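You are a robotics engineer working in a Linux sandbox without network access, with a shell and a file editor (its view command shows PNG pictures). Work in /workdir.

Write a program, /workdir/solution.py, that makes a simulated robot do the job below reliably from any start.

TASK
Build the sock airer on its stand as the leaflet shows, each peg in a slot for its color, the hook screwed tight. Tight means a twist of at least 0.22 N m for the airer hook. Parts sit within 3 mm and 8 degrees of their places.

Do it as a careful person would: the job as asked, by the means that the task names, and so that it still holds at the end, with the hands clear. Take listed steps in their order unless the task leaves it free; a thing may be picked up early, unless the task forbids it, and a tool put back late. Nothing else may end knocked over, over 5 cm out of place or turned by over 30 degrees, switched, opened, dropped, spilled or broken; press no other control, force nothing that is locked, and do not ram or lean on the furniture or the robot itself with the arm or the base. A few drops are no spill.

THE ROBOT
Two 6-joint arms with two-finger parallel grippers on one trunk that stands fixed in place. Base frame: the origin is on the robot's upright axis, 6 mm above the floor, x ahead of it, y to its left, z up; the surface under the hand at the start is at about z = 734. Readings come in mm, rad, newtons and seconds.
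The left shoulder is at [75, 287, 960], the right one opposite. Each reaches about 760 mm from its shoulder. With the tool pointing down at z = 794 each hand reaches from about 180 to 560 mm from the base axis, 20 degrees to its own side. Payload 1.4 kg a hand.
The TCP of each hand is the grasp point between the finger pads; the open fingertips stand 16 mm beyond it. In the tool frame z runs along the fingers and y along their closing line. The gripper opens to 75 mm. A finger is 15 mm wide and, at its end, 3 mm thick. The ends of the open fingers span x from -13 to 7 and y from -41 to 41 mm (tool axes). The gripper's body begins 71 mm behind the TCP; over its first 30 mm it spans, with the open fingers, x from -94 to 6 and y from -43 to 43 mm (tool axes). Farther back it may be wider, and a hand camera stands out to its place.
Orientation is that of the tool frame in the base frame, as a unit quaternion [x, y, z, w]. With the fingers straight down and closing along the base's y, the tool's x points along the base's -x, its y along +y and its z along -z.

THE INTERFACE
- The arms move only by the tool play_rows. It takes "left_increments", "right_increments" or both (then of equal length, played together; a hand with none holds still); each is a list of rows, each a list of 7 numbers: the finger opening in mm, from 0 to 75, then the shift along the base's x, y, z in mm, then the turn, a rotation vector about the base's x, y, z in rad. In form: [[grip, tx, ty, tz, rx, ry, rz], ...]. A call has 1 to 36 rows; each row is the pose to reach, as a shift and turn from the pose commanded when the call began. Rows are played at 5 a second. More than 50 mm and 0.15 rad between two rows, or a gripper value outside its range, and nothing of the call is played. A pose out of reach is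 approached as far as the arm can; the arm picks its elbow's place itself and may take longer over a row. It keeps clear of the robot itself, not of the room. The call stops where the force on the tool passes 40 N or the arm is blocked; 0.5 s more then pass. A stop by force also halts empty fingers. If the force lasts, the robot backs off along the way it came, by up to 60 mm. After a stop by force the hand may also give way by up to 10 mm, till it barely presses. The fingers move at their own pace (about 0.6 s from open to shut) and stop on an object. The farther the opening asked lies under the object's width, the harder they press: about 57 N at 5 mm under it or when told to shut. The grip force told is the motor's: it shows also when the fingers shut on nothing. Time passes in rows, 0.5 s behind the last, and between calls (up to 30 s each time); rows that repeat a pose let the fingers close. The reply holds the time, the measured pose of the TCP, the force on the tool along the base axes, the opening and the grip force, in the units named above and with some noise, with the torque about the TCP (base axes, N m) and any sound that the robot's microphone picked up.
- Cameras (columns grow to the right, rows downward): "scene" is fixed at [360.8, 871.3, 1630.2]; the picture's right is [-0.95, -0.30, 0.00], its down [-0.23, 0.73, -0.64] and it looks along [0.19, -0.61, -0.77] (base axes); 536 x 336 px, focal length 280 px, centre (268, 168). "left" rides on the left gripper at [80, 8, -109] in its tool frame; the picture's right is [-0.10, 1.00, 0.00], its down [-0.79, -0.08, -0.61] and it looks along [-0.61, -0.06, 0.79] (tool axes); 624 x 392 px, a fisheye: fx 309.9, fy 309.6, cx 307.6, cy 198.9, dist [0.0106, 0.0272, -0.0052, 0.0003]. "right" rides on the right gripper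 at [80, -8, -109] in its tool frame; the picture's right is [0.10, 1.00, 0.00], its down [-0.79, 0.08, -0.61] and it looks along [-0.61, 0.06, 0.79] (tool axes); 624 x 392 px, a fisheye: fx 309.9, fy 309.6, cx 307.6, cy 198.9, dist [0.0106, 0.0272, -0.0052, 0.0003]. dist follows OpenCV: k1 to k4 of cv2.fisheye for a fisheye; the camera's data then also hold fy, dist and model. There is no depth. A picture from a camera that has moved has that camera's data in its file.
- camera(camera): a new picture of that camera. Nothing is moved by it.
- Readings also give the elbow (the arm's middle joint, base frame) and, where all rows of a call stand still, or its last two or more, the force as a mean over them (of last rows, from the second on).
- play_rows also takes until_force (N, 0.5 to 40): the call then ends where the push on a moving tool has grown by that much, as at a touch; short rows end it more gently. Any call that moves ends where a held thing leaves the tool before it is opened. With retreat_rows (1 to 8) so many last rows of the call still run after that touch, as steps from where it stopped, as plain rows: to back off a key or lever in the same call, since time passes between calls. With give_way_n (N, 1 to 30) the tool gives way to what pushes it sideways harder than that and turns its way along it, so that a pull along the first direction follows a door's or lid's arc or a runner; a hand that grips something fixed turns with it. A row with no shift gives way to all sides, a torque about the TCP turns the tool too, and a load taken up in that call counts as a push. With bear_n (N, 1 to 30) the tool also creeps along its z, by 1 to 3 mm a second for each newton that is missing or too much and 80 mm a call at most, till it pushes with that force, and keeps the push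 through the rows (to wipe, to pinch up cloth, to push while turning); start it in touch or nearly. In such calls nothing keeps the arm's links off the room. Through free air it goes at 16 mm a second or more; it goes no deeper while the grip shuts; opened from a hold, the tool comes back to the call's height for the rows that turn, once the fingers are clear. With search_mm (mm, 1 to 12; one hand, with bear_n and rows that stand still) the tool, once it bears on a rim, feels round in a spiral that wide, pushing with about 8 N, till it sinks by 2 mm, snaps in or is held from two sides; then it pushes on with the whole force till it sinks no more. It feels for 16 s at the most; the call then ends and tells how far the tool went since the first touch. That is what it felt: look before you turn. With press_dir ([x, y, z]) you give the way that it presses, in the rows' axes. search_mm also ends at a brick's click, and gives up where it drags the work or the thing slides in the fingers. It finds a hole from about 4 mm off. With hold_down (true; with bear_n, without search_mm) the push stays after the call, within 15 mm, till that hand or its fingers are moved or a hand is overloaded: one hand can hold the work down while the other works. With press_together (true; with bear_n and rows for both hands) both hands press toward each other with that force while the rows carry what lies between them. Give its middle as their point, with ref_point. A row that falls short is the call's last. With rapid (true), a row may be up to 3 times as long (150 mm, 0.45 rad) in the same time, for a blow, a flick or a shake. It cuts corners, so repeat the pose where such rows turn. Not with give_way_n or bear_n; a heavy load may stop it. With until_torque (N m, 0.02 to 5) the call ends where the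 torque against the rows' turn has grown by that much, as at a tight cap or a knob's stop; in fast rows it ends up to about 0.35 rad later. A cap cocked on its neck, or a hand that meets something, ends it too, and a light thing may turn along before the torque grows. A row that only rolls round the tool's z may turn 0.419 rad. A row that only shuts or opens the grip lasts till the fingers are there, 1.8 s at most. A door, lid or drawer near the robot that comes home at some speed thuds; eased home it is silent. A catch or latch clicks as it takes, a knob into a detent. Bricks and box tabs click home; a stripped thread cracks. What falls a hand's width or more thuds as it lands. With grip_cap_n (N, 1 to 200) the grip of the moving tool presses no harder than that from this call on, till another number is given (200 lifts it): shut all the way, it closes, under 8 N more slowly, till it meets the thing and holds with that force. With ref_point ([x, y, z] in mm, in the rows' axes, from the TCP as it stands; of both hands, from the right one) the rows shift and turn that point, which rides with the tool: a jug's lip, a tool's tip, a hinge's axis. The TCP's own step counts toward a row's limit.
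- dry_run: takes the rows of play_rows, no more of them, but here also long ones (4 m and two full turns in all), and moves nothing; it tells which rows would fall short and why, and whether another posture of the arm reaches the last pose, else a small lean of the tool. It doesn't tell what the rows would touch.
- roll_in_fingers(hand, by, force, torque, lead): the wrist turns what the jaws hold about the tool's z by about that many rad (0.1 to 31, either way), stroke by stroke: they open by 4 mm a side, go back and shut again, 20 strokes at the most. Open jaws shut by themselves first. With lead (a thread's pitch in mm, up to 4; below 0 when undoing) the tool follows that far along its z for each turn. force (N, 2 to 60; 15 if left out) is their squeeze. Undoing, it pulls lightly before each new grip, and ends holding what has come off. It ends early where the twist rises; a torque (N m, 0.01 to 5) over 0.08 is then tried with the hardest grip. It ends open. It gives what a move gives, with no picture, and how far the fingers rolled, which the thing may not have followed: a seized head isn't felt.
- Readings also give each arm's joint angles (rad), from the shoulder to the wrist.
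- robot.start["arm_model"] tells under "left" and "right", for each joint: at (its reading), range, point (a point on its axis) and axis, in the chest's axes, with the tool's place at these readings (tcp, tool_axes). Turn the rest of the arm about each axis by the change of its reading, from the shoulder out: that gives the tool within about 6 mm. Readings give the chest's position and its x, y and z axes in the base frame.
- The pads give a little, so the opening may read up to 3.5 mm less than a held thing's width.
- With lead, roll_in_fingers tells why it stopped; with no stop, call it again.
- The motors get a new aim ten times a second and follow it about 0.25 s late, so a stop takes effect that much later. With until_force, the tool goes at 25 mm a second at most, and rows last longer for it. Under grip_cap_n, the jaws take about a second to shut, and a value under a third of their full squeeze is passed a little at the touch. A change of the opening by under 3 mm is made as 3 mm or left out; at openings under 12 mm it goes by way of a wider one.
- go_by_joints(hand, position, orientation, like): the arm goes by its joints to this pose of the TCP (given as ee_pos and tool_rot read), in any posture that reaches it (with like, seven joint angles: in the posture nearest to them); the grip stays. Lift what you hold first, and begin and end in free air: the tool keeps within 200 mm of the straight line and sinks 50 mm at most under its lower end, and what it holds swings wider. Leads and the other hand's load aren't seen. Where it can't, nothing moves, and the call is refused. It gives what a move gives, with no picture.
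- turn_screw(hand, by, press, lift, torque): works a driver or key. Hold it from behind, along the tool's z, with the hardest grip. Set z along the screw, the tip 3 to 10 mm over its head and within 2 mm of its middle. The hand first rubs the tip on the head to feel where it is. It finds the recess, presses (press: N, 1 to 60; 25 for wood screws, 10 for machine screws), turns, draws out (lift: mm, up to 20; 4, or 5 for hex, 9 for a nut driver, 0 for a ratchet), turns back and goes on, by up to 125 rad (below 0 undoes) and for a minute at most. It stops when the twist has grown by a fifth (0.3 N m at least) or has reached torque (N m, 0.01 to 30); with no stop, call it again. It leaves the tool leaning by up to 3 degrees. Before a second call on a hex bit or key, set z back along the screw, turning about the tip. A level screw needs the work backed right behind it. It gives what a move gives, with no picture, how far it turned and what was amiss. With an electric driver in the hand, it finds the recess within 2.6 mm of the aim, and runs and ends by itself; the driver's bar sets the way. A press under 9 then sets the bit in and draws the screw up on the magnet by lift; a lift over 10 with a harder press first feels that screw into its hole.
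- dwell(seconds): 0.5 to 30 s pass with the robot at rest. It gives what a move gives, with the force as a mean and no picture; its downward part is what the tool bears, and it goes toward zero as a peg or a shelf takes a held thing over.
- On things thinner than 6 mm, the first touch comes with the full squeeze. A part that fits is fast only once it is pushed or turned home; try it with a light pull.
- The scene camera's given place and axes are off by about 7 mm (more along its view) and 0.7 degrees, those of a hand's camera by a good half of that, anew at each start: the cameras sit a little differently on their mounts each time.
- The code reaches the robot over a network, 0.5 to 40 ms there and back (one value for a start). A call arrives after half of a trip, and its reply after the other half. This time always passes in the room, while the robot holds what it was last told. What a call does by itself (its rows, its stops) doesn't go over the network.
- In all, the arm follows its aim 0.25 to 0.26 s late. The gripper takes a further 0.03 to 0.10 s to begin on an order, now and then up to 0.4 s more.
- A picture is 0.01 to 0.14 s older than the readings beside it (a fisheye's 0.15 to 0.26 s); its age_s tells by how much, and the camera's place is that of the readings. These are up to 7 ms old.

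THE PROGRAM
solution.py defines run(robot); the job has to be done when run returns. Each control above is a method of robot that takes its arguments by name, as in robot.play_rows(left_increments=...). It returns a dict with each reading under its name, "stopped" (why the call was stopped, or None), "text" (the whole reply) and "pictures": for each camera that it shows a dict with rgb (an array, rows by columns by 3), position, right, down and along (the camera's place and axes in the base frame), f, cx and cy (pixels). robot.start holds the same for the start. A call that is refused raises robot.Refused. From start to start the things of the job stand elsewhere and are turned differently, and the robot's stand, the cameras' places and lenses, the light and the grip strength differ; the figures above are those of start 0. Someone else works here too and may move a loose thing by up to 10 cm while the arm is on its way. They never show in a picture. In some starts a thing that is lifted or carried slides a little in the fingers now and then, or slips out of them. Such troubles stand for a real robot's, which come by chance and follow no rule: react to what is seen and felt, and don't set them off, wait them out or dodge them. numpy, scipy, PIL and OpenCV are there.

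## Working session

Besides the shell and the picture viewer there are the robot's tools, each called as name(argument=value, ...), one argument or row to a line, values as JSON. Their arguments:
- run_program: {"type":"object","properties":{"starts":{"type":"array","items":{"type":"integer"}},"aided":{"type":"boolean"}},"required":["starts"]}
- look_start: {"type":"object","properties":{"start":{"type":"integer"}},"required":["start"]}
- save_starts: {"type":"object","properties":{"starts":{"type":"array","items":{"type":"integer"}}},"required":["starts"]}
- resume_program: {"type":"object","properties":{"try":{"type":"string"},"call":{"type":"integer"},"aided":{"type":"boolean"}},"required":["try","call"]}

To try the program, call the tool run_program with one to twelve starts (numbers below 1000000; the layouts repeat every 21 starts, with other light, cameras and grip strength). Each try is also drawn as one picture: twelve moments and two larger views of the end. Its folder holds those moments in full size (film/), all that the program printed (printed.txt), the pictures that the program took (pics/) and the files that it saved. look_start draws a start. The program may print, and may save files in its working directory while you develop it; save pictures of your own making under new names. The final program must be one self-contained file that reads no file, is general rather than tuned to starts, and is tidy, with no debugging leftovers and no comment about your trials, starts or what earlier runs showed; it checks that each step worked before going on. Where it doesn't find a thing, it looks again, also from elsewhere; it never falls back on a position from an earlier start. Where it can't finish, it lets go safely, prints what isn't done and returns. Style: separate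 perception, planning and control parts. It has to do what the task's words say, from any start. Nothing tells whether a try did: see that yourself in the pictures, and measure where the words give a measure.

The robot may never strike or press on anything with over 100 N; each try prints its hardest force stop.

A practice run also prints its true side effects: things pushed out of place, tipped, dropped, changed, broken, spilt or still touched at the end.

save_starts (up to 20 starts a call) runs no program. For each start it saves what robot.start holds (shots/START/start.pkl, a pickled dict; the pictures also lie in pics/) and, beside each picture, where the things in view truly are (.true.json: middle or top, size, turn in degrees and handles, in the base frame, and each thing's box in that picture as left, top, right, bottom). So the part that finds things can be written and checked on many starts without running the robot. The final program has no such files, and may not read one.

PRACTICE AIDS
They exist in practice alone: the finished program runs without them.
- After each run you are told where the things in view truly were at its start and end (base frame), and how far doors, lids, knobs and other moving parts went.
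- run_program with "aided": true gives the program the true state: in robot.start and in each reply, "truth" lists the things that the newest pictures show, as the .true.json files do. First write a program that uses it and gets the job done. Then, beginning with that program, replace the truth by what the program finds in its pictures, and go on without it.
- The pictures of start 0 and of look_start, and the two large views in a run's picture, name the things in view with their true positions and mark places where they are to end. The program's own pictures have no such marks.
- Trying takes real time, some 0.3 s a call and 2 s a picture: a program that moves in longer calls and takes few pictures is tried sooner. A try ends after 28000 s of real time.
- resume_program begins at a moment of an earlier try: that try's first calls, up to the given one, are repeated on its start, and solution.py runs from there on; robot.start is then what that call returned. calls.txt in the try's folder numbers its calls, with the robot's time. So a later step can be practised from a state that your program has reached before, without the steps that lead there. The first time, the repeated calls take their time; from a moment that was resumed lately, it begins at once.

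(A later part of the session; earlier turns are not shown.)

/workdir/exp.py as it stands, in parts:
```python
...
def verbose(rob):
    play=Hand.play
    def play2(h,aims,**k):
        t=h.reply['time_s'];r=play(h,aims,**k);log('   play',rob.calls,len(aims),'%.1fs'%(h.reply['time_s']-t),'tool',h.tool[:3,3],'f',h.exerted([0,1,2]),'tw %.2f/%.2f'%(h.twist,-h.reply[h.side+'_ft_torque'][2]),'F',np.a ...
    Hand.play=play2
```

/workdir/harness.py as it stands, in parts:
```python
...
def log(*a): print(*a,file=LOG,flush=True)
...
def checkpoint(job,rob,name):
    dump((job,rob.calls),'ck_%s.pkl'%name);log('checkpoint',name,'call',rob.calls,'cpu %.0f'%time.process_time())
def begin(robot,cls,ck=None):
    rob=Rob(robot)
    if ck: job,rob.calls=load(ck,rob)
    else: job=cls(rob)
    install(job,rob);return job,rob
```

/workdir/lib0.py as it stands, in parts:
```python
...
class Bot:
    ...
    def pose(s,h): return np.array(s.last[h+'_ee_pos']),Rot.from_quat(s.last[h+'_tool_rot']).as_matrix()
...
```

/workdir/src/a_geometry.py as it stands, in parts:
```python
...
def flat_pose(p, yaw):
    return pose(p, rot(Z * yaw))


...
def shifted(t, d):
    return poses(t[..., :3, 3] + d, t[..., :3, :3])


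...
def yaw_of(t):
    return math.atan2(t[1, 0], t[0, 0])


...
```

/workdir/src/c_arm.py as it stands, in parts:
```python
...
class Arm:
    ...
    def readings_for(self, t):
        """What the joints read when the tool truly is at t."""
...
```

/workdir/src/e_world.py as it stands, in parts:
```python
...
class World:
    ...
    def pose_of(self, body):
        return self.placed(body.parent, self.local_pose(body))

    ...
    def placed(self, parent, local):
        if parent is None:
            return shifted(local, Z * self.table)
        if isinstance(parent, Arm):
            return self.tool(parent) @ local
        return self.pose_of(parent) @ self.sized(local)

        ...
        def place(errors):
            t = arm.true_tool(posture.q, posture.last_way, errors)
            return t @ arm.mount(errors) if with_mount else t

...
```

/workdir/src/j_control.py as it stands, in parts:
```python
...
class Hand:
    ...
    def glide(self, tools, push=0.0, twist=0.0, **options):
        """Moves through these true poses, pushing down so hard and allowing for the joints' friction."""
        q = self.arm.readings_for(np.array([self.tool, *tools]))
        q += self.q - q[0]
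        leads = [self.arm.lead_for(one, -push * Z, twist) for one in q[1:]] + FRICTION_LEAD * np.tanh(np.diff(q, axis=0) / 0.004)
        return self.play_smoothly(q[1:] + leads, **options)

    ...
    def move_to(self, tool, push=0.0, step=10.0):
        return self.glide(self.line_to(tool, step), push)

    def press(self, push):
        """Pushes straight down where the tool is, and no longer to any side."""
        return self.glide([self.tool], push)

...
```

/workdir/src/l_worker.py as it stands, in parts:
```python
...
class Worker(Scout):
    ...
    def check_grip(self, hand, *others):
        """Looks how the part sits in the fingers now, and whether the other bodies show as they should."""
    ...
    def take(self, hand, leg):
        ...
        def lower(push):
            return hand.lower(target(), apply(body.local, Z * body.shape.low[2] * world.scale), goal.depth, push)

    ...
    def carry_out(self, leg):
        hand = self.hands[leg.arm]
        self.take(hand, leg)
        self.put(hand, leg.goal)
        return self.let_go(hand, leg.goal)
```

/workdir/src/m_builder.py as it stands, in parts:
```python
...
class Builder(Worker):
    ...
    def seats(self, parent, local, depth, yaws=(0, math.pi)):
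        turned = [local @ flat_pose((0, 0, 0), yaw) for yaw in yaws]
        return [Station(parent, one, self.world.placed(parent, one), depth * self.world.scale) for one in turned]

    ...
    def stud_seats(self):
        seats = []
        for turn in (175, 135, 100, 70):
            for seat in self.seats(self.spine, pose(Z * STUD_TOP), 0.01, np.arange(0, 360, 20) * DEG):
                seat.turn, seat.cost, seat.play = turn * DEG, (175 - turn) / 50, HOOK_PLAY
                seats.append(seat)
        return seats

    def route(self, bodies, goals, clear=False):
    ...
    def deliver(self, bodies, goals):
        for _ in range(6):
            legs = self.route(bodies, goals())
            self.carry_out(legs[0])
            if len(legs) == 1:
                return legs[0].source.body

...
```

```bash
cd /workdir && cat src/h_grasps.py src/k_scout.py
```

```text
# =============================================================================
# Planning 2: ways to hold a part, and which of them take it from where it is to where it belongs.
# =============================================================================

JAW_PLAY, HOVER = 12.0, 22.0
TIP_REACH, TIP_HALF_WIDTH, MOST_TILT = 15.5, 6.0, 64
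REGRASP_COST, MOST_LEGS = 3.0, 3


@dataclass
class Grasps:
    """Tool poses in the part's frame, what speaks against each, and the part's width between the pads."""
    tools: np.ndarray
    costs: np.ndarray
    widths: np.ndarray


def pinches(point, closing, width, rooms, cost=0.0, step=4):
    """Pinches about a point, tilted about the closing line. For each (up, room), the tips stay within that room under the point."""
    up = unit(rooms[0][0] - closing * (closing @ rooms[0][0]))
    for y, tilt in itertools.product((closing, -closing), np.arange(-MOST_TILT, MOST_TILT + 1, step) * DEG):
        r = np.c_[np.cross(y, -up), y, -up] @ rot(Y * tilt)
        backs = [TIP_REACH + (TIP_HALF_WIDTH * abs(way @ r[:, 0]) - room) / -(way @ r[:, 2]) for way, room in rooms if way @ r[:, 2] < -0.4]
        yield pose(point - max(3.0, *backs, 0) * r[:, 2], r), cost + 0.8 * (tilt + 10 * DEG) ** 2, width


def grasps_for(shape, scale, up):
    """How a part can be pinched while this direction of its frame points up."""
    found = []
    if shape is HOOK:
        point, width, on_face = scale * Z * KNOB_HEIGHT / 2, 1.93 * scale * KNOB_RADIUS, (Z, scale * KNOB_HEIGHT / 2 - 3)
        if up[2] > 0.8:
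            for closing in ring(1, 0)[2:5]:
                found += pinches(point, closing, width, [on_face])
        else:
            found += pinches(point, unit(np.cross(up, Z)), width, [(up, scale * KNOB_RADIUS - 5), on_face])
    elif shape in PEGS.values():
        size = scale * np.array(CAP)
        for k, closing in enumerate((X, Y)):
            if abs(up[k]) < 0.71:
                rooms = [(up, size[1 - k] / 2 - 2)] * int(up[2] < 0.8) + [(Z, size[2] / 2 - 3.5)]
                found += pinches(Z * size[2] / 2, closing, size[k], rooms, cost=1 - k)
    else:
        size = scale * (shape.bounds[0, 1] - shape.bounds[0, 0])
        for x in np.linspace(9 - size[0] / 2, size[0] / 2 - 9, 2 * round(size[0] / 30) + 1):
            cost = (x / 110) ** 2
            if abs(up[1]) < abs(up[2]):
                found += pinches(np.array([x, 0, size[2] / 2]), Y, size[1], [(up, size[2] / 2 - 2)], cost, 8)
            else:
                height = scale * max(hi[2] for lo, hi in shape.bounds if lo[0] - 12 < x / scale < hi[0] + 12)
                found += pinches(np.array([x, 0, height / 2]), Z, height, [(up, size[1] / 2 - 7)], cost + 9 * (height > 30), 8)
    alone = Space(-np.inf, [(shape, np.eye(4), scale)], fixtures=())
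    return Grasps(*map(np.array, zip(*(one for one in found if alone.clearance(one[0], gripper_balls(one[2] + JAW_PLAY)) > 1.5))))


@dataclass(eq=False)
class Station:
    """Where a part is taken or put down: its pose on a parent (None: the table), how deep pins or a slot guide it,
    and how far it has to be turned clockwise there."""
    parent: object
    local: np.ndarray
    place: np.ndarray
    depth: float = 0.0
    cost: float = 0.0
    play: float = JAW_PLAY
    body: Body = None
    turn: float = 0.0

    @property
    def lift(self):
        return self.depth + HOVER


@dataclass
class Leg:
    arm: Arm
    grasp: np.ndarray
    width: float
    source: Station
    goal: Station


def reach_costs(arm, tools, lifts):
    """What speaks against working at these tool poses and straight above them; infinite out of reach."""
    cost = 0
    for share in (0, 1):
        q = arm.readings_for(shifted(tools, share * lifts[..., None] * Z))
        slack = arm.slack(q)
        wrist = np.linalg.norm((arm.chain(q)[..., 3, :] - arm.foot)[..., :2], axis=-1)
        strain = 2 * np.maximum(0, 0.9 - q[..., 2]) + 3 * np.maximum(0, 0.25 - slack) + 0.3 * (q[..., 4] - math.pi / 2) ** 2
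        cost = np.maximum(cost, np.where((slack > 0.05) & (wrist > 170), strain, np.inf))
    return cost


def plan_route(arms, grasps, space, sources, goals, stops=(), later_space=None):
    """The cheapest chain of legs from a source to a goal by way of stops, and its cost.

    With a later space, the part has to go to a stop first, and all but its first pick-up has to fit into that space.
    """
    if not goals or not len(grasps.tools):
        return np.inf, None
    stations = [*sources, *goals, *stops]
    places, lifts, fees, spins = (np.array([getattr(station, k) for station in stations]) for k in ('place', 'lift', 'cost', 'turn'))
    tools = places[:, None] @ grasps.tools
    table = np.concatenate([reach_costs(arm, tools, lifts[:, None]) + grasps.costs / 2 for arm in arms], 1) + fees[:, None]
    for k, share in itertools.product(np.flatnonzero(spins), (0.25, 0.5, 0.75, 1)):
        turned = nudged(places[k], np.r_[0, 0, 0, -Z * share * spins[k]]) @ grasps.tools
        table[k, np.concatenate([arm.slack(arm.readings_for(turned)) for arm in arms]) < 0.07] = np.inf
    first, last, between = np.split(np.arange(len(stations)), [len(sources), len(sources) + len(goals)])
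    count, checked = len(grasps.tools), set()

    def check(station, grasp):
        checked.add((station, grasp))
        balls, around = gripper_balls(grasps.widths[grasp] + stations[station].play), space if station in first else later_space or space
        tool, tips = tools[station, grasp], balls[:, 2] > 8
        room = around.clearance(np.array([shifted(tool, Z * lifts[station] * share) for share in (0, 0.5, 1)]), balls[~tips]).min()
        free = min(room, around.clearance(tool, balls[tips]) + 1) > 2
        table[station, grasp::count] += 0.12 * max(0, 10 - room) if free else np.inf

    while True:
        rows, arrived, trail, best = first, np.zeros(len(first)), [], (np.inf, None)
        for _ in range(MOST_LEGS):
            options = arrived[:, None] + table[rows]
            holding = options.min(0)
            origin = rows[options.argmin(0)]
            ends = holding + table[last]
            if ends.min() < best[0] and (trail or not later_space):
                goal, way = np.unravel_index(ends.argmin(), ends.shape)
                legs = [(origin[way], way, last[goal])]
                for earlier_origin, ways in trail[::-1]:
                    stop = legs[0][0]
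                    legs.insert(0, (earlier_origin[ways[stop - between[0]]], ways[stop - between[0]], stop))
                best = ends.min(), legs
            if not len(between) or best[0] < holding.min() + REGRASP_COST:
                break
            options = holding + table[between]
            trail.append((origin, options.argmin(1)))
            rows, arrived = between, options.min(1) + REGRASP_COST
        if best[1] is None:
            return np.inf, None
        open_points = {(station, way % count) for a, way, b in best[1] for station in (a, b)} - checked
        if not open_points:
            return best[0], [Leg(arms[way // count], grasps.tools[way % count], grasps.widths[way % count], stations[a], stations[b])
                             for a, way, b in best[1]]
        for station, grasp in open_points:
            check(station, grasp)


def free_places(top, room, balls, attitudes, near, count):
    """Poses for a part on the table, picked from all over the cells that have room; with each, the room it leaves."""
    rng = np.random.default_rng(0)
    cells = np.argwhere(room > 30)
    if not len(cells):
        return []
    centres = top.xy[tuple(cells[rng.integers(len(cells), size=60 * count)].T)]
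    places = (poses(np.c_[centres, np.zeros(len(centres))], turns(2, rng.uniform(0, 2 * math.pi, len(centres))))
              @ np.array(attitudes)[rng.integers(len(attitudes), size=len(centres))])
    points = np.einsum('nij,kj->nki', places[:, :2, :3], balls[:, :3]) + places[:, None, :2, 3]
    left = room[top.cells(points @ (1, 1j))].min(1)
    order = np.argsort(np.linalg.norm(centres - near[:2], axis=1) * rng.uniform(0.1, 1, len(centres)) + 1e6 * (left < 18))
    return [(places[k], left[k]) for k in order[:count] if left[k] >= 18]
# =============================================================================
# The scout: moves the cameras about and keeps the model of the world up to date.
# =============================================================================

TABLE_GUESS = 734.0
UNSEEN_HEIGHT = 115.0
WORK_RADIUS = 800.0
ON_TABLE = sigmas(4, 4, 0.15, 0.2, 0.05, 1.5)
ROLLED_ABOUT = sigmas(2, 2, 2, 3, 5, 8)
IN_SLOT = sigmas(0.6, 0.6, 0.15, 0.8, 0.8, 1.5)
INNER_VIEWS = {'left': (-45, -15, 15, 45, 75, 105), 'right': (35, 5, -25, -55)}
OUTER_VIEWS = {'left': (90, 65, 40, 15, -10, -35), 'right': (25, 0, -25, -50)}


class Scout:
    def __init__(self, robot):
        self.world = world = World(robot.start, TABLE_GUESS)
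        self.hands = {world.arms[side]: Hand(robot, world, side) for side in HANDS}
        self.rack, self.stand = world.declare('rack', RACK), world.declare('stand', STAND)
        self.spine, self.cover, self.hook = (world.declare(*what) for what in (('spine', SPINE), ('cover strip', COVER), ('hook', HOOK)))
        self.bars = [world.declare('cross bar', BAR) for _ in range(3)]
        self.pegs = [world.declare('peg', PEGS[colour]) for _, colour in RACK_SLOTS]
        self.parked = set()
        self.top = self.table_top = None

    # ----- getting about

    def knows(self, body):
        return body in self.world.bodies

    def bench(self):
        """The stand's pose, turned so that its y points away from the robot."""
        t = self.world.pose_of(self.stand)
        return t if t[:2, 1] @ t[:2, 3] > 0 else t @ flat_pose((0, 0, 0), math.pi)

    def easel(self):
        """A box for the leaflet, which leans back behind the stand and behind whatever lies there."""
        bench, foot = self.bench(), 175.0
        for shape, t, scale in (self.world.solid(body) for body in self.world.bodies if body.parent is None):
            points = apply(inv(bench) @ t, shape_balls(shape, scale)[:, :3])
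            foot = max(foot, points[np.abs(points[:, 0]) < 330, 1].max(initial=0) + 25)
        return bench @ pose((0, foot, 0), rot(-X * 25 * DEG)) @ pose((0, 100, 200)), np.array([300.0, 100.0, 200.0])

    def space(self, without=(), extra=()):
        world = self.world
        solids = [world.solid(body) for body in world.bodies if body not in without and not isinstance(body.root.parent, Arm)]
        if not self.knows(self.stand):
            return Space(world.table + UNSEEN_HEIGHT, solids)
        return Space(world.table, [*solids, *extra], (TRUNK, self.easel()))

    def balls(self, hand):
        balls = gripper_balls(max(hand.gap, hand.grip))
        if hand.held:
            balls = np.r_[balls, carried(shape_balls(hand.held.shape, self.world.scale), hand.held.local)]
        return balls

    def go(self, hand, q):
        self.make_room_for(hand)
        self.travel(hand, q)

    def travel(self, hand, q):
        way = find_way(hand.arm, hand.q, q, self.space(), self.balls(hand))
        trouble = hand.travel(way) if way else 'no free way'
        if trouble:
            raise Trouble(trouble)

    def park(self, hand):
        if hand not in self.parked:
            self.travel(hand, posture_at(hand.arm, 65 * DEG, 270, 1030, 8 * DEG))
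            self.parked.add(hand)

    def make_room_for(self, hand):
        for other in self.hands.values():
            if other is not hand:
                self.park(other)
        self.parked.discard(hand)

    def look(self, hand):
        view = hand.look()
        self.world.arrive(view)
        return view

    def observe(self, hand, *bodies):
        """Fits the model to a new picture; tells whether these bodies show as they should."""
        world, view = self.world, self.look(hand)
        before = best = world.save()
        best_share, supports = 0.35, {}
        for reaches in ((7, 3.5, 2), (16, 9, 4, 2), (36, 24, 14, 7, 3.5, 2)):
            view.support = {}
            if reaches[0] > 20:
                world.doubt(view.arm)
            world.fit(view, [body for body in world.bodies if body is not hand.held], reaches)
            share = Support.pooled(view.support.values()).share
            share += 0.1 * (all(view.support.get(body, Support()).good for body in bodies) - 1)
            if share > best_share + 0.05:
                best, best_share, supports = world.save(), share, view.support
            world.restore(before)
            if best_share > 0.72 and all(supports.get(body, Support()).good for body in bodies):
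                break
        world.restore(best)
        view.support, hand.view = supports, view
        return all(supports.get(body, Support()).good for body in bodies)

    def look_from(self, hand, q):
        self.go(hand, q)
        return self.look(hand)

    def look_at(self, hand, point, distance, roll=None):
        space, balls = self.space(), self.balls(hand)
        for q in viewpoints(hand.arm, hand.lens, point, distance, roll):
            if space.clearance(hand.arm.true_tool(q), balls) > 30:
                return self.look_from(hand, q)
        return None

    # ----- the first look round

    def sight_rack(self, view):
        world = self.world
        found = find_rack(view.picture, world.camera(view), world.table)
        if found:
            place, caps, pixels = found
            if not self.knows(self.rack):
                world.attach(self.rack, None, place, sigmas(40, 40, 0.15, 0.05, 0.05, 10))
                for peg, (slot, _) in zip(self.pegs, RACK_SLOTS):
                    world.attach(peg, self.rack, pose(slot), IN_SLOT)
            world.fit_points(view, self.rack, caps, pixels, 2.0)
            world.fit(view)

    def calibrate(self):
        """Learns each arm's errors from its own fingers and from the rack, seen in several postures."""
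        world, hands = self.world, list(self.hands.values())[::-1]
        views = [self.look(hand) for hand in hands]
        for view in views:
            world.fit_fingers(view)
        for view in views:
            if not self.knows(self.rack):
                self.sight_rack(view)
        for azimuth, hand in itertools.product((-15, -45, 15, 45), hands):
            if not self.knows(self.rack):
                self.sight_rack(self.look_from(hand, posture_at(hand.arm, azimuth * DEG, 320, 1030, 15 * DEG)))
        if not self.knows(self.rack):
            raise Trouble('the peg rack is not in sight')
        for hand in hands:
            for roll, distance in ((0, 330), (-80, 250), (-35, 360), (35, 240), (80, 310)):
                view = self.look_at(hand, apply(world.pose_of(self.rack), Z * RACK_SIZE[2]), distance, roll * DEG)
                if view:
                    self.sight_rack(view)
                    views.append(view)
        return views

    def sweep(self, azimuths, radius, height, pitch):
        views = []
        for hand in self.hands.values():
            for azimuth in azimuths[hand.side]:
                views.append(self.look_from(hand, posture_at(hand.arm, azimuth * DEG, radius, height, pitch * DEG)))
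                self.world.fit(views[-1])
        return views

    def survey(self):
        world, loose = self.world, [self.cover, self.spine, *self.bars, self.hook]
        views = self.calibrate()
        for ring_of_views in ((INNER_VIEWS, 330, 1040, 10), (OUTER_VIEWS, 500, 1010, 28)):
            views += self.sweep(*ring_of_views)
            self.search([self.stand], views)
            if self.knows(self.stand):
                self.search(loose, views)
                world.start_over()
                for view in views[:2]:
                    world.fit_fingers(view)
                for view in views:
                    world.arrive(view)
                    world.fit(view)
                self.search(loose, views)
                if all(map(self.knows, loose)):
                    break
        if not self.knows(self.stand):
            raise Trouble('the stand is not in sight')
        world.anchor(self.stand)
        self.map_table(views, loose)
        for hand in self.hands.values():
            self.polish(hand)

    def polish(self, hand):
        """Looks at the stand from the postures in which the arm's model is least sure."""
        world, arm = self.world, hand.arm
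        options = viewpoints(arm, hand.lens, apply(world.pose_of(self.stand), Z * POST_TOP / 2), 170, least_elbow=0.45)
        options = options[np.linspace(0, len(options) - 1, min(len(options), 150)).astype(int)]
        options = options[self.space().clearance(arm.true_tool(options), self.balls(hand)) > 45]
        for _ in range(min(len(options), 3)):
            note('unsure', max(world.uncertainty(arm, q) for q in options))
            self.go(hand, max(options, key=lambda q: world.uncertainty(arm, q)))
            self.observe(hand)

    def map_table(self, views, loose):
        """Finds the part of the table that things can be put on: it looks bare and lies about the kit."""
        world, bench = self.world, self.bench()
        self.top = TopView([Sight.of(world, view, loose) for view in views], world.table + 5)
        for body in filter(self.knows, loose):
            self.top.cover_up(*world.solid(body))
        kit = np.vstack([apply(t, shape_balls(shape, scale)[:, :3]) for shape, t, scale in map(world.solid, world.bodies)])
        kit = apply(inv(bench), kit)
        about = self.top.region(apply(bench, corners(kit.min(0) - (200, 60, 0), np.maximum(kit.max(0) + (200, 0, 0), 130))))
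        _, patches = cv2.connectedComponents((about & (cv2.blur(self.top.maps[None], (3, 3)) > 0.45)).astype(np.uint8))
        self.table_top = patches == np.bincount(patches[patches > 0]).argmax()

    # ----- finding what has no place

    def best_views(self, body, views, count=3):
        world = self.world
        solid, solids = world.solid(body), [world.solid(other) for other in world.bodies]

        def worth(view):
            camera = world.camera(view)
            away = camera[:3, 3] - solid[1][:3, 3]
            return len(view.picture.predict_edges(camera, solid, solids).point) * away[2] / norm(away) ** 2

        return sorted(views, key=worth)[::-1][:count]

    def try_place(self, body, parent, local, sigma, views):
        """Puts a body at a supposed place and tells how well the pictures bear that out."""
        world = self.world
        world.attach(body, parent, local, sigma)
        supports = []
        for view in self.best_views(body, views):
            world.arrive(view)
            world.fit(view, [body])
            supports.append(view.support.pop(body, Support()))
        return Support.pooled(supports)

    def adopt_best(self, body, candidates, views, enough=np.inf):
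        """Of (score, parent, pose, sigma) candidates, keeps the best that the pictures bear out."""
        world = self.world
        before = best = world.save()
        best_score = -np.inf
        for score, *place in candidates:
            support = self.try_place(body, *place, views)
            if support.good and score + support.share > best_score:
                best_score, best = score + support.share, world.save()
            world.restore(before)
            if best_score >= enough:
                break
        world.restore(best)
        return best is not before

    def search(self, bodies, views):
        world, top = self.world, None
        bodies = [body for body in bodies if not self.knows(body)]
        sights = [Sight.of(world, view) for view in views] if bodies else []
        for body in bodies:
            if body is self.hook:
                for spot, witnesses in spots_of(sights, world.table + 14, GREEN, (15, 40)):
                    if norm(spot - self.bench()[:3, 3]) < WORK_RADIUS and self.adopt_best(body, (
                            (score, None, place, ROLLED_ABOUT) for score, place in hook_poses(spot, witnesses, world.table, world.scale)), views):
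                        break
            else:
                top = top or TopView(sights, world.table + 8)
                places = top.matches(body.shape.material[0], *(world.scale * (body.shape.high - body.shape.low)[:2]))
                if self.adopt_best(body, ((0, None, place, ON_TABLE) for place in places), views, enough=0):
                    top.cover_up(*world.solid(body))
```

```bash
cd /workdir && cat src/l_worker.py src/m_builder.py; echo ------; cat harness.py exp.py ed.py lg.sh dev.py; echo -----; cat solution.py; echo ----; cat sol_dev1.py
```

```text
# =============================================================================
# The worker: takes one part and puts it somewhere, looking before and after each step.
# =============================================================================

SLIP = sigmas(2, 0.3, 2, 0.7, 2.5, 0.7)
SEATED = sigmas(0.5, 0.5, 1.0, 1.0, 1.0, 1.5)
SQUEEZE, SLIP_PIXELS = 8.0, 1.0


class Worker(Scout):
    def looseness(self, body):
        """How a body may have shifted since it was last touched."""
        if isinstance(body.parent, Arm):
            return np.sqrt(np.kron(np.eye(2), body.local[:3, :3] ** 2) @ SLIP ** 2)
        return body.sigma / 4

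    def check_grip(self, hand, *others):
        """Looks how the part sits in the fingers now, and whether the other bodies show as they should."""
        world, body = self.world, hand.held
        if hand.gap < hand.held_width - 5:
            hand.held = None
            world.lose(body)
            raise Trouble(f'the {body.name} slipped out of the fingers')
        self.observe(hand)
        view, before = hand.view, world.save()
        edges = view.picture.predict_edges(world.camera(view), world.solid(body), [world.solid(body)])
        slips = [pose((x, 0, z), rot(Y * pitch * DEG)) for x, z, pitch in grid((0, -6, 6, -13, 13), (0, 6, -6), (0, -9, 9, -20, 20)).T]
        places = [(0, hand.arm, slip @ body.local, self.looseness(body)) for slip in slips]
        found = self.adopt_best(body, places[:1], [view]) or self.adopt_best(body, places[1:], [view])
        moved = np.abs(world.residuals(view, body, edges)[0]).max(initial=0)
        note('    grip', found, '%.1f px' % moved, difference(body.local, places[0][2]) / np.r_[1, 1, 1, DEG, DEG, DEG])
        if moved < SLIP_PIXELS:
            world.restore(before)
        return found and all(view.support.get(other, Support()).share > 0.5 for other in others)

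    def take(self, hand, leg):
        world, source = self.world, leg.source
        body = source.body

        def target(height=0.0):
            return shifted(world.pose_of(body) @ leg.grasp, Z * height)

        hand.grip = min(FULL_GAP, leg.width + source.play)
        self.go(hand, hand.arm.readings_for(target(HOVER + 12)))
        world.loosen(body, self.looseness(body))
        if not self.observe(hand, body):
            raise Trouble(f'the {body.name} is not where it was')
        hand.move_to(target(14))
        hand.settle(target(14), 1.5, 3)
        hand.nudge(difference(target(), hand.tool), 7)
        world.loosen(body, self.looseness(body))
        self.observe(hand, body)
        if not hand.settle(target(), 1.0):
            hand.move_to(shifted(hand.tool, Z * HOVER))
            raise Trouble(f'the fingers did not get round the {body.name}')
        off = difference(inv(hand.tool) @ target(), np.eye(4)) * (1, 0, 1, 0, 1, 0)
        hand.set_grip(leg.width - SQUEEZE)
        if abs(hand.gap - leg.width + 1) > 4:
            hand.set_grip(leg.width + source.play)
            hand.move_to(shifted(hand.tool, Z * HOVER))
            raise Trouble(f'the {body.name} is not between the fingers')
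        world.attach(body, hand.arm, nudged(np.eye(4), off) @ inv(leg.grasp), np.zeros(6))
        hand.held, hand.held_width = body, hand.gap
        hand.move_to(shifted(hand.tool, Z * source.lift), -1.0)
        self.check_grip(hand)

    def look_past(self, hand, tool, parent):
        """Looks from both sides of a pose, where the held part hides less of what lies under it."""
        for side in (1, -1):
            q = hand.arm.readings_for(shifted(tool, side * 50 * tool[:3, 1] + 10 * Z))
            if hand.arm.slack(q) > 0.03 and self.space().clearance(hand.arm.true_tool(q), self.balls(hand)) > 12:
                self.go(hand, q)
                self.check_grip(hand, parent)

    def put(self, hand, goal):
        world, body = self.world, hand.held
        parents = [goal.parent] if goal.parent else []

        def target(height=0.0):
            return shifted(world.placed(goal.parent, goal.local), Z * height) @ inv(body.local)

        def lower(push):
            return hand.lower(target(), apply(body.local, Z * body.shape.low[2] * world.scale), goal.depth, push)

        for attempt in range(4):
            if goal.parent and (attempt or body.shape in (SPINE, COVER)):
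                self.look_past(hand, target(goal.lift), goal.parent)
            self.go(hand, hand.arm.readings_for(target(goal.lift)))
            self.check_grip(hand, *parents)
            hand.move_to(target(goal.depth + 10))
            if goal.parent:
                self.check_grip(hand, *parents)
            left = lower(6.0 if goal.parent else 3.0)
            if goal.parent and left > 2.5:
                note('blocked %.1f' % left)
                self.check_grip(hand, *parents)
                hand.rub(target())
                hand.press(3.0)
                left = lower(8.0)
            hand.press(1.5)
            self.check_grip(hand, *parents)
            note('left %.1f' % left, 'off', difference(world.pose_of(body), world.placed(goal.parent, goal.local)) / np.r_[1, 1, 1, DEG, DEG, DEG])
            if hand.tool[2, 3] - target()[2, 3] < (2.5 if goal.parent else 5):
                return
            hand.move_to(shifted(hand.tool, Z * (target(goal.lift) - hand.tool)[2, 3]), -1.0)
        raise Trouble(f'the {body.name} does not go into its place')

    def let_go(self, hand, goal):
        world, body = self.world, hand.held
        local = goal.local if goal.parent else world.local_to(None, world.pose_of(body))
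        hand.set_grip(hand.held_width + goal.play)
        hand.held = None
        if goal.parent:
            world.attach(body, goal.parent, local, SEATED)
        else:
            world.attach(body, None, settled(body.shape, world.scale, local), ROLLED_ABOUT if body is self.hook else ON_TABLE)
        hand.move_to(shifted(hand.tool, Z * (HOVER + 12)))
        seen = self.observe(hand, body)
        note('seat', difference(body.local, local) / np.r_[1, 1, 1, DEG, DEG, DEG])
        return seen

    def carry_out(self, leg):
        hand = self.hands[leg.arm]
        self.take(hand, leg)
        self.put(hand, leg.goal)
        return self.let_go(hand, leg.goal)
# =============================================================================
# The builder: the leaflet's steps.
# =============================================================================

BAR_SEATS = [flat_pose((x, 0, SPINE_HEIGHT), math.pi / 2) for x in (0, -NOTCH_PITCH, NOTCH_PITCH)]
SPINE_SEAT, COVER_SEAT = pose(Z * POST_TOP), pose(Z * (SPINE_HEIGHT + BAR_HEIGHT))
HOOK_SEAT = pose(Z * (SPINE_HEIGHT + BAR_HEIGHT + COVER_HEIGHT))
HOOK_PLAY = 30.0


class Builder(Worker):
    # ----- stations

    def ghosts(self):
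        """The airer as it will stand."""
        world = self.world
        spine = world.placed(self.stand, SPINE_SEAT)
        parts = [(SPINE, np.eye(4)), (COVER, COVER_SEAT)] + [(BAR, seat) for seat in BAR_SEATS]
        return [(shape, spine @ world.sized(seat), world.scale) for shape, seat in parts]

    def source(self, body):
        depth = PEG_REACH * self.world.scale if body.parent else 0.0
        play = HOOK_PLAY if body is self.hook and body.local[2, 2] > 0.8 else JAW_PLAY
        return Station(body.parent, body.local, self.world.pose_of(body), depth, play=play, body=body)

    def seats(self, parent, local, depth, yaws=(0, math.pi)):
        turned = [local @ flat_pose((0, 0, 0), yaw) for yaw in yaws]
        return [Station(parent, one, self.world.placed(parent, one), depth * self.world.scale) for one in turned]

    def stops(self, body, attitudes=None, count=200):
        """Free places on the table, away from where the airer will stand."""
        world, top = self.world, self.top
        free = self.table_top.copy()
        for other in world.bodies:
            if other is not body and other.parent is None:
                free &= ~top.footprint(*world.solid(other))
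        free &= ~top.region(np.vstack([apply(t, shape_balls(shape, scale)[:, :3]) for shape, t, scale in self.ghosts()]))
        room = cv2.distanceTransform(free.astype(np.uint8), cv2.DIST_L2, 5) * top.CELL
        attitudes = [resting(body.shape, world.scale, r, np.zeros(2)) for r in attitudes or [world.pose_of(body)[:3, :3]]]
        found = free_places(top, room, shape_balls(body.shape, world.scale), attitudes, world.pose_of(body)[:3, 3], count)
        return [Station(None, local, world.placed(None, local), cost=0.03 * max(0, 45 - left)) for local, left in found]

    def standing_stops(self, body):
        """Places where the hook, lying now, can be stood up; it may be let go leaning a little."""
        across = unit(np.cross(self.world.pose_of(body)[2, :3], Z))
        stops = self.stops(body, [rot(across * lean * DEG) for lean in (0, -8, 8, -15, 15)], 500)
        for stop in stops:
            stop.cost += 25 * (1 - stop.local[2, 2])
            stop.play = HOOK_PLAY
        return stops

    def stud_seats(self):
        seats = []
        for turn in (175, 135, 100, 70):
            for seat in self.seats(self.spine, pose(Z * STUD_TOP), 0.01, np.arange(0, 360, 20) * DEG):
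                seat.turn, seat.cost, seat.play = turn * DEG, (175 - turn) / 50, HOOK_PLAY
                seats.append(seat)
        return seats

    def route(self, bodies, goals, clear=False):
        world, body = self.world, bodies[0]
        grasps = grasps_for(body.shape, world.scale, world.pose_of(body)[2, :3])
        without = bodies if len(bodies) == 1 else ()
        task = list(self.hands), grasps, self.space(without), [self.source(one) for one in bodies], goals
        cost, legs = (np.inf, None) if clear else plan_route(*task)
        if cost > REGRASP_COST + 1:
            cost, legs = plan_route(*task, self.stops(body), self.space(without, self.ghosts()) if clear else None)
        note('route', body.name, '%.1f' % cost, [(leg.arm.side, leg.grasp[:3, 3], leg.goal.place[:3, 3]) for leg in legs or []])
        return legs

    def deliver(self, bodies, goals):
        for _ in range(6):
            legs = self.route(bodies, goals())
            self.carry_out(legs[0])
            if len(legs) == 1:
                return legs[0].source.body

    def in_the_way(self, body):
        points = apply(self.world.pose_of(body), shape_balls(body.shape, self.world.scale)[:, :3])
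        points[:, 2] = self.world.table + POST_TOP + SPINE_HEIGHT
        return Space(0, self.ghosts()).box_distances(points).min() < 30
------
"""development only"""
import sys,os,time,pickle,io,types,glob
os.environ['OMP_NUM_THREADS']='1';os.environ['OPENBLAS_NUM_THREADS']='1'
import numpy as np,cv2
np.set_printoptions(precision=1,suppress=True,linewidth=200)
A=types.ModuleType('airer');sys.modules['airer']=A
for f in sorted(glob.glob('/workdir/src/*.py')): exec(compile(open(f).read(),f,'exec'),A.__dict__)
SH={'BAR':A.BAR,'SPINE':A.SPINE,'COVER':A.COVER,'STAND':A.STAND,'RACK':A.RACK,'HOOK':A.HOOK,**{'P%d'%k:v for k,v in A.PEGS.items()}}
class Rob:
    def __init__(s,robot,calls=0): s.truth=None;s.r=robot;s.start=robot.start;s.Refused=robot.Refused;s.calls=calls;s.last=robot.start
    def __getattr__(s,n):
        def f(**k):
            s.calls+=1;r=getattr(s.r,n)(**k)
            if n!='camera': s.last=r
            if n=='camera': s.pic=r['pictures'][k['camera']];s.truth=r.get('truth')
            extra=[l for l in r['text'].split('\n') if not l.startswith(('time_s','left_','right_','chest')) and l.strip() and 'joints allow' not in l]
            if n!='camera' and (r.get('stopped') or extra): log('  call',s.calls,n,r.get('stopped'),' | '.join(extra)[:300])
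            return r
        return f
LOG=open('log.txt','a') if os.getcwd()!='/workdir' else sys.stdout
def log(*a): print(*a,file=LOG,flush=True)
def dump(obj,path,light=False):
    class P(pickle.Pickler):
        def persistent_id(s,o):
            if isinstance(o,A.Shape): return [k for k,v in SH.items() if v is o][0]
            if isinstance(o,Rob): return 'robot'
            if light and isinstance(o,A.TopView): return 'none'
    P(open(path,'wb')).dump(obj)
def load(path,robot=None):
    class U(pickle.Unpickler):
        def persistent_load(s,k): return robot if k=='robot' else SH.get(k)
    return U(open(path,'rb')).load()
def overlay(W,view,rgb,zoom=2):
    im=cv2.resize(rgb[...,::-1],None,fx=zoom,fy=zoom,interpolation=cv2.INTER_CUBIC);c=W.camera(view);sol={b:W.solid(b) for b in W.bodies}
    for b in W.bodies:
        e=view.picture.predict_edges(c,sol[b],sol.values());s=view.support.get(b)
        col=(0,0,255) if s is None or not s.good else (255,0,255) if isinstance(b.parent,A.Arm) else (0,160,0)
        for p in e.pixel: cv2.circle(im,tuple((((p+0.5)*zoom-0.5)*8).astype(int)),9,col,-1,cv2.LINE_AA,3)
    return im
NAMES={'spine':'airer spine','cross bar':'cross bar','cover strip':'cover strip','peg':'peg','hook':'hook','stand':'stand'}
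def versus(W,truth):
    if isinstance(truth,dict): truth=truth.get('things',[])
    out=[];pegs=[]
    for b in W.bodies:
        c=A.apply(W.pose_of(b),W.scale*(b.shape.low+b.shape.high)/2)
        T=[t for t in truth if NAMES.get(b.name,'?') in t['name'] and 'centre' in t]
        if not T: continue
        t=min(T,key=lambda t:A.norm(c-t['centre']));d=c-t['centre']
        if A.norm(d)>25: continue
        if b.name=='peg' and b.parent is not None and getattr(b.parent,'name','')=='rack': pegs.append(d);continue
        out.append('%s%s%s'%(b.name[:5],'*' if isinstance(b.parent,A.Arm) else '',d))
    return ' '.join(out)+(' rackpegs%s'%np.mean(pegs,0) if pegs else '')
def install(job,rob):
    os.makedirs('dbg',exist_ok=True);look=A.Scout.look;observe=A.Scout.observe;state={}
    def look2(J,h):
        v=look(J,h);W=J.world
        if J.top is not None: dump((W,v.arm,v.posture,rob.pic),'dbg/%04d.pkl'%rob.calls);state['before']={b:A.inv(W.camera(v))@W.pose_of(b) for b in W.bodies}
        return v
    def observe2(J,h,*bodies):
        r=observe(J,h,*bodies);W=J.world;v=h.view;before=state['before']
        cv2.imwrite('dbg/%04d.jpg'%rob.calls,overlay(W,v,rob.pic['rgb']),[1,88])
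        log('  look',rob.calls,v.arm.side[0],'' if r else 'BAD','%.2f'%A.Support.pooled(v.support.values()).share,' '.join('%s%s:%d/%.2f/%d/%.2f d%.1f'%(b.name[:5],'*' if isinstance(b.parent,A.Arm) else '',s.count,s.share,s.cross_count,s.cross_share,A.norm(A.difference(A.inv(W.camera(v))@W.pose_of(b),before[b])[:3])) for b,s in v.support.items() if b in W.bodies and (b in bodies or isinstance(b.parent,A.Arm) or (not s.good and s.count>25 and b.name!='peg'))))
        if rob.truth: log('    truth',versus(W,rob.truth))
        return r
    A.Scout.look=look2;A.Scout.observe=observe2
A.note=log
def checkpoint(job,rob,name):
    dump((job,rob.calls),'ck_%s.pkl'%name);log('checkpoint',name,'call',rob.calls,'cpu %.0f'%time.process_time())
def begin(robot,cls,ck=None):
    rob=Rob(robot)
    if ck: job,rob.calls=load(ck,rob)
    else: job=cls(rob)
    install(job,rob);return job,rob
import sys
sys.path.insert(0,'/workdir')
from harness import *
globals().update({k:v for k,v in A.__dict__.items() if not k.startswith('_') and k!='run'})
U=np.r_[1,1,1,DEG,DEG,DEG]
def verbose(rob):
    play=Hand.play
    def play2(h,aims,**k):
        t=h.reply['time_s'];r=play(h,aims,**k);log('   play',rob.calls,len(aims),'%.1fs'%(h.reply['time_s']-t),'tool',h.tool[:3,3],'f',h.exerted([0,1,2]),'tw %.2f/%.2f'%(h.twist,-h.reply[h.side+'_ft_torque'][2]),'F',np.array(h.reply[h.side+'_ft_force']),'gap',h.gap,k or '',r or '');return r
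    Hand.play=play2
def sub(f,a,b):
    f='/workdir/src/'+[n for n in __import__('os').listdir('/workdir/src') if n.startswith(f+'_')][0] if len(f)==1 else f
    s=open(f).read();assert s.count(a)==1,(f,a,s.count(a));open(f,'w').write(s.replace(a,b))
#!/bin/bash
# lg.sh run from to
f=$(ls -d /workdir/runs/$1*|head -1)/log.txt
awk -v a=${2:-0} -v b=${3:-99999} '{ if ($1=="play"||$1=="look"||$1=="call") n=$2; if (n>=a && n<=b) print }' $f | sed 's/  */ /g; s/\[ /[/g; s/array//g; s/ \]/]/g' | cut -c1-${4:-190}
import glob,pickle,time,sys
def build(parts='abcdefghijklm'):
    return '\n\n'.join(open(f).read().rstrip()+'\n' for f in sorted(glob.glob('/workdir/src/*.py')) if f.split('/')[-1][0] in parts)
-----
import sys
sys.path.insert(0,'/workdir')
from exp import *
def run(robot):
    J,rob=begin(robot,Builder,'/workdir/runs/025_start1/ck_stood.pkl');W=J.world;verbose(rob)
    h=J.hands[W.arms['right']];l=J.hands[W.arms['left']]
    peg=J.pegs[0];legs=J.route([peg],J.seats(J.rack,pose(RACK_SLOTS[0][0]),60));hand=J.hands[legs[0].arm];J.take(hand,legs[0])
    other=l if hand is h else h;s=hand.arm.sign
    for yaw in (0,60,-30):
        J.travel(hand,hand.arm.readings_for(pose((390,s*50,900),rot(Z*yaw*DEG)@DOWN)));J.check_grip(hand)
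        if yaw==0:
            tip=apply(W.pose_of(peg),-Z*30);r=rot(Z*math.atan2(*(tip-other.arm.foot)[1::-1]))@rot(-Y*55*DEG)@DOWN
            cam=r@other.arm.mount()[:3,3];sight=r@other.arm.mount()[:3,:3]@other.lens.rays(other.lens.centre-(0,70))
            other.travel([other.q,other.arm.readings_for(pose(tip-sight*220-cam+(0,100,0),r)),other.arm.readings_for(pose(tip-sight*220-cam,r))])
        J.observe(other)
    J.parked.discard(other);other.travel([other.q,other.arm.readings_for(pose(tip-sight*220-cam+(0,100,0),r))])
    J.put(hand,legs[0].goal);J.let_go(hand,legs[0].goal)
    J.deliver([J.spine],lambda:J.seats(J.stand,SPINE_SEAT,22));bars=list(J.bars)
    for seat,d in zip(BAR_SEATS,(33,22,22)): bars.remove(J.deliver(bars,lambda:J.seats(J.spine,seat,d)))
    J.deliver([J.cover],lambda:J.seats(J.spine,COVER_SEAT,21));checkpoint(J,rob,'cover')
    legs=J.route([J.hook],J.stud_seats())
    while len(legs)>1: J.carry_out(legs[0]);legs=J.route([J.hook],J.stud_seats())
    leg=legs[0];h=J.hands[leg.arm];goal=leg.goal;body=J.hook;log('turn',goal.turn/DEG)
    J.take(h,leg)
    def target(height=0.0): return shifted(W.placed(goal.parent, goal.local), Z * height) @ inv(body.local)
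    def tr(): log('T',[ (t['centre'],t.get('tilt')) for t in rob.truth if 'hook' in t['name'] or 'spine' in t['name']],'yaw',np.degrees(yaw_of(W.pose_of(body))).round(),W.pose_of(body)[:3,3]-goal.place[:3,3])
    def turn(a,push,**k):
        c=pose(np.r_[goal.place[:2,3],W.pose_of(body)[2,3]]);g=inv(c)@h.tool
        return h.glide([c@flat_pose((0,0,0),-b)@g for b in np.linspace(0,a,int(abs(a)/0.08)+2)[1:]],push,**k)
    J.go(h,h.arm.readings_for(target(22)));J.check_grip(h,J.spine);h.move_to(target(10));J.check_grip(h,J.spine);tr()
    log('left',h.lower(target(-11),body.local[:3,3],11,5.0));J.check_grip(h,J.spine);tr()
    log('rub',h.rub(target(),3));J.check_grip(h,J.spine);tr()
    for k in range(2):
        turn(goal.turn/2,4.0,until_torque=0.3);J.check_grip(h,J.spine);tr()
    h.press(-4);J.check_grip(h,J.spine);tr()
----
import sys
sys.path.insert(0,'/workdir')
from exp import *
def run(robot):
    J,rob=begin(robot,Builder);W=J.world
    J.survey();checkpoint(J,rob,'survey');verbose(rob)
    sp=lambda:W.placed(J.stand,SPINE_SEAT)
    for b in J.bars:
        if J.in_the_way(b): J.carry_out(J.route([b],J.seats(J.stand,SPINE_SEAT@BAR_SEATS[0],33),True)[0])
    if J.in_the_way(J.cover): J.carry_out(J.route([J.cover],J.seats(J.stand,SPINE_SEAT@COVER_SEAT,21),True)[0])
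    checkpoint(J,rob,'cleared')
    J.deliver([J.hook],lambda:J.standing_stops(J.hook));checkpoint(J,rob,'stood')
    J.deliver([J.spine],lambda:J.seats(J.stand,SPINE_SEAT,22));bars=list(J.bars)
    for seat,d in zip(BAR_SEATS,(33,22,22)): bars.remove(J.deliver(bars,lambda:J.seats(J.spine,seat,d)))
    checkpoint(J,rob,'bars')
    J.deliver([J.cover],lambda:J.seats(J.spine,COVER_SEAT,21));checkpoint(J,rob,'cover')
```

```bash
cd /workdir && cat > solution.py <<'EOF'
import sys
sys.path.insert(0,'/workdir')
from exp import *
def run(robot):
    J,rob=begin(robot,Builder,'/workdir/runs/025_start1/ck_stood.pkl');W=J.world;verbose(rob)
    J.deliver([J.spine],lambda:J.seats(J.stand,SPINE_SEAT,22));bars=list(J.bars)
    for seat,d in zip(BAR_SEATS,(33,22,22)): bars.remove(J.deliver(bars,lambda:J.seats(J.spine,seat,d)))
    J.deliver([J.cover],lambda:J.seats(J.spine,COVER_SEAT,21));checkpoint(J,rob,'cover')
    legs=J.route([J.hook],J.stud_seats())
    while len(legs)>1: J.carry_out(legs[0]);legs=J.route([J.hook],J.stud_seats())
    leg=legs[0];h=J.hands[leg.arm];goal=leg.goal;body=J.hook;log('turn',goal.turn/DEG)
    J.take(h,leg)
    def target(height=0.0): return shifted(W.placed(goal.parent, goal.local), Z * height) @ inv(body.local)
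    def tr(): log('T',[ {k:v for k,v in t.items() if k not in('box','size','name')} for t in rob.truth if 'hook' in t['name'] or 'spine' in t['name']],'yaw',np.degrees(yaw_of(W.pose_of(body))).round(),W.pose_of(body)[:3,3]-goal.place[:3,3])
    def turn(a,push,**k):
        c=pose(np.r_[goal.place[:2,3],W.pose_of(body)[2,3]]);g=inv(c)@h.tool
        return h.glide([c@flat_pose((0,0,0),-b)@g for b in np.linspace(0,a,int(abs(a)/0.08)+2)[1:]],push,**k)
    J.go(h,h.arm.readings_for(target(22)));J.check_grip(h,J.spine);h.move_to(target(10));J.check_grip(h,J.spine);tr()
    J.leg=leg;checkpoint(J,rob,'over')
    log('left',h.lower(target(-11),body.local[:3,3],11,5.0));J.check_grip(h,J.spine);tr()
    for k in range(2):
        turn(goal.turn/2,4.0,until_torque=0.3);J.check_grip(h,J.spine);tr()
    h.press(-3);J.check_grip(h,J.spine);tr()
    checkpoint(J,rob,'first')
EOF
```

```text
(no output)
```

resume_program(
  try="025_start1",
  call=164,
  aided=true,
)

```text
start 1: the program ran to its end; ended at 505 s after 199 calls; force stops 0; side effects: airer hook is still touched; picture: runs/034_start1/film.png
truly, at the start (base frame, mm): airer spine middle [566.0, 324.0, 755.0], turned -1.0 degrees; cross bar middle [481.0, 219.0, 737.0], turned 11.0 degrees; cross bar middle [559.0, 590.0, 737.0], turned -30.0 degrees; cross bar middle [596.0, 436.0, 737.0], turned 168.0 degrees; cover strip middle [585.0, -79.0, 736.0], turned 89.0 degrees; red hanging peg middle [451.0, -277.0, 774.0], turned -96.0 degrees; red hanging peg middle [359.0, -213.0, 774.0], turned -96.0 degrees; yellow hanging peg middle [316.0, -155.0, 774.0], turned -96.0 degrees; yellow hanging peg middle [304.0, -260.0, 774.0], turned -96.0 degrees; yellow hanging peg middle [347.0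, -319.0, 774.0], turned -96.0 degrees; yellow hanging peg middle [414.0, -166.0, 774.0], turned -96.0 degrees; yellow hanging peg middle [402.0, -271.0, 774.0], turned -96.0 degrees; yellow hanging peg middle [445.0, -330.0, 774.0], turned -96.0 degrees; blue hanging peg middle [310.0, -207.0, 774.0], turned -96.0 degrees; blue hanging peg middle [298.0, -313.0, 774.0], turned -96.0 degrees; blue hanging peg middle [365.0, -160.0, 774.0], turned -96.0 degrees
truly, at the end (base frame, mm): airer spine middle [496.0, 72.0, 829.0], turned -97.0 degrees; cross bar middle [507.0, 170.0, 825.0], turned -6.0 degrees; cross bar middle [485.0, -26.0, 826.0], turned -6.0 degrees; cross bar middle [497.0, 72.0, 825.0], turned 173.0 degrees; cover strip middle [497.0, 72.0, 836.0], turned 83.0 degrees; red hanging peg middle [451.0, -277.0, 774.0], turned -96.0 degrees; red hanging peg middle [359.0, -213.0, 774.0], turned -96.0 degrees; yellow hanging peg middle [414.0, -166.0, 774.0], turned -96.0 degrees; yellow hanging peg middle [402.0, -271.0, 774.0], turned -96.0 degrees; yellow hanging peg middle [445.0, -330.0, 774.0], turned -96.0 degrees; blue hanging peg middle [365.0, -160.0, 774.0], turned -96.0 degrees; blue hanging peg middle [408.0, -218.0, 774.0], turned -96.0 degrees; blue hanging peg middle [396.0, -324.0, 774.0], turned -96.0 degrees; airer hook middle [496.0, 72.0, 885.0], turned -14.0 degrees; sock airer leaflet middle [799.0, -31.0, 864.0], turned -111.0 degrees
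```

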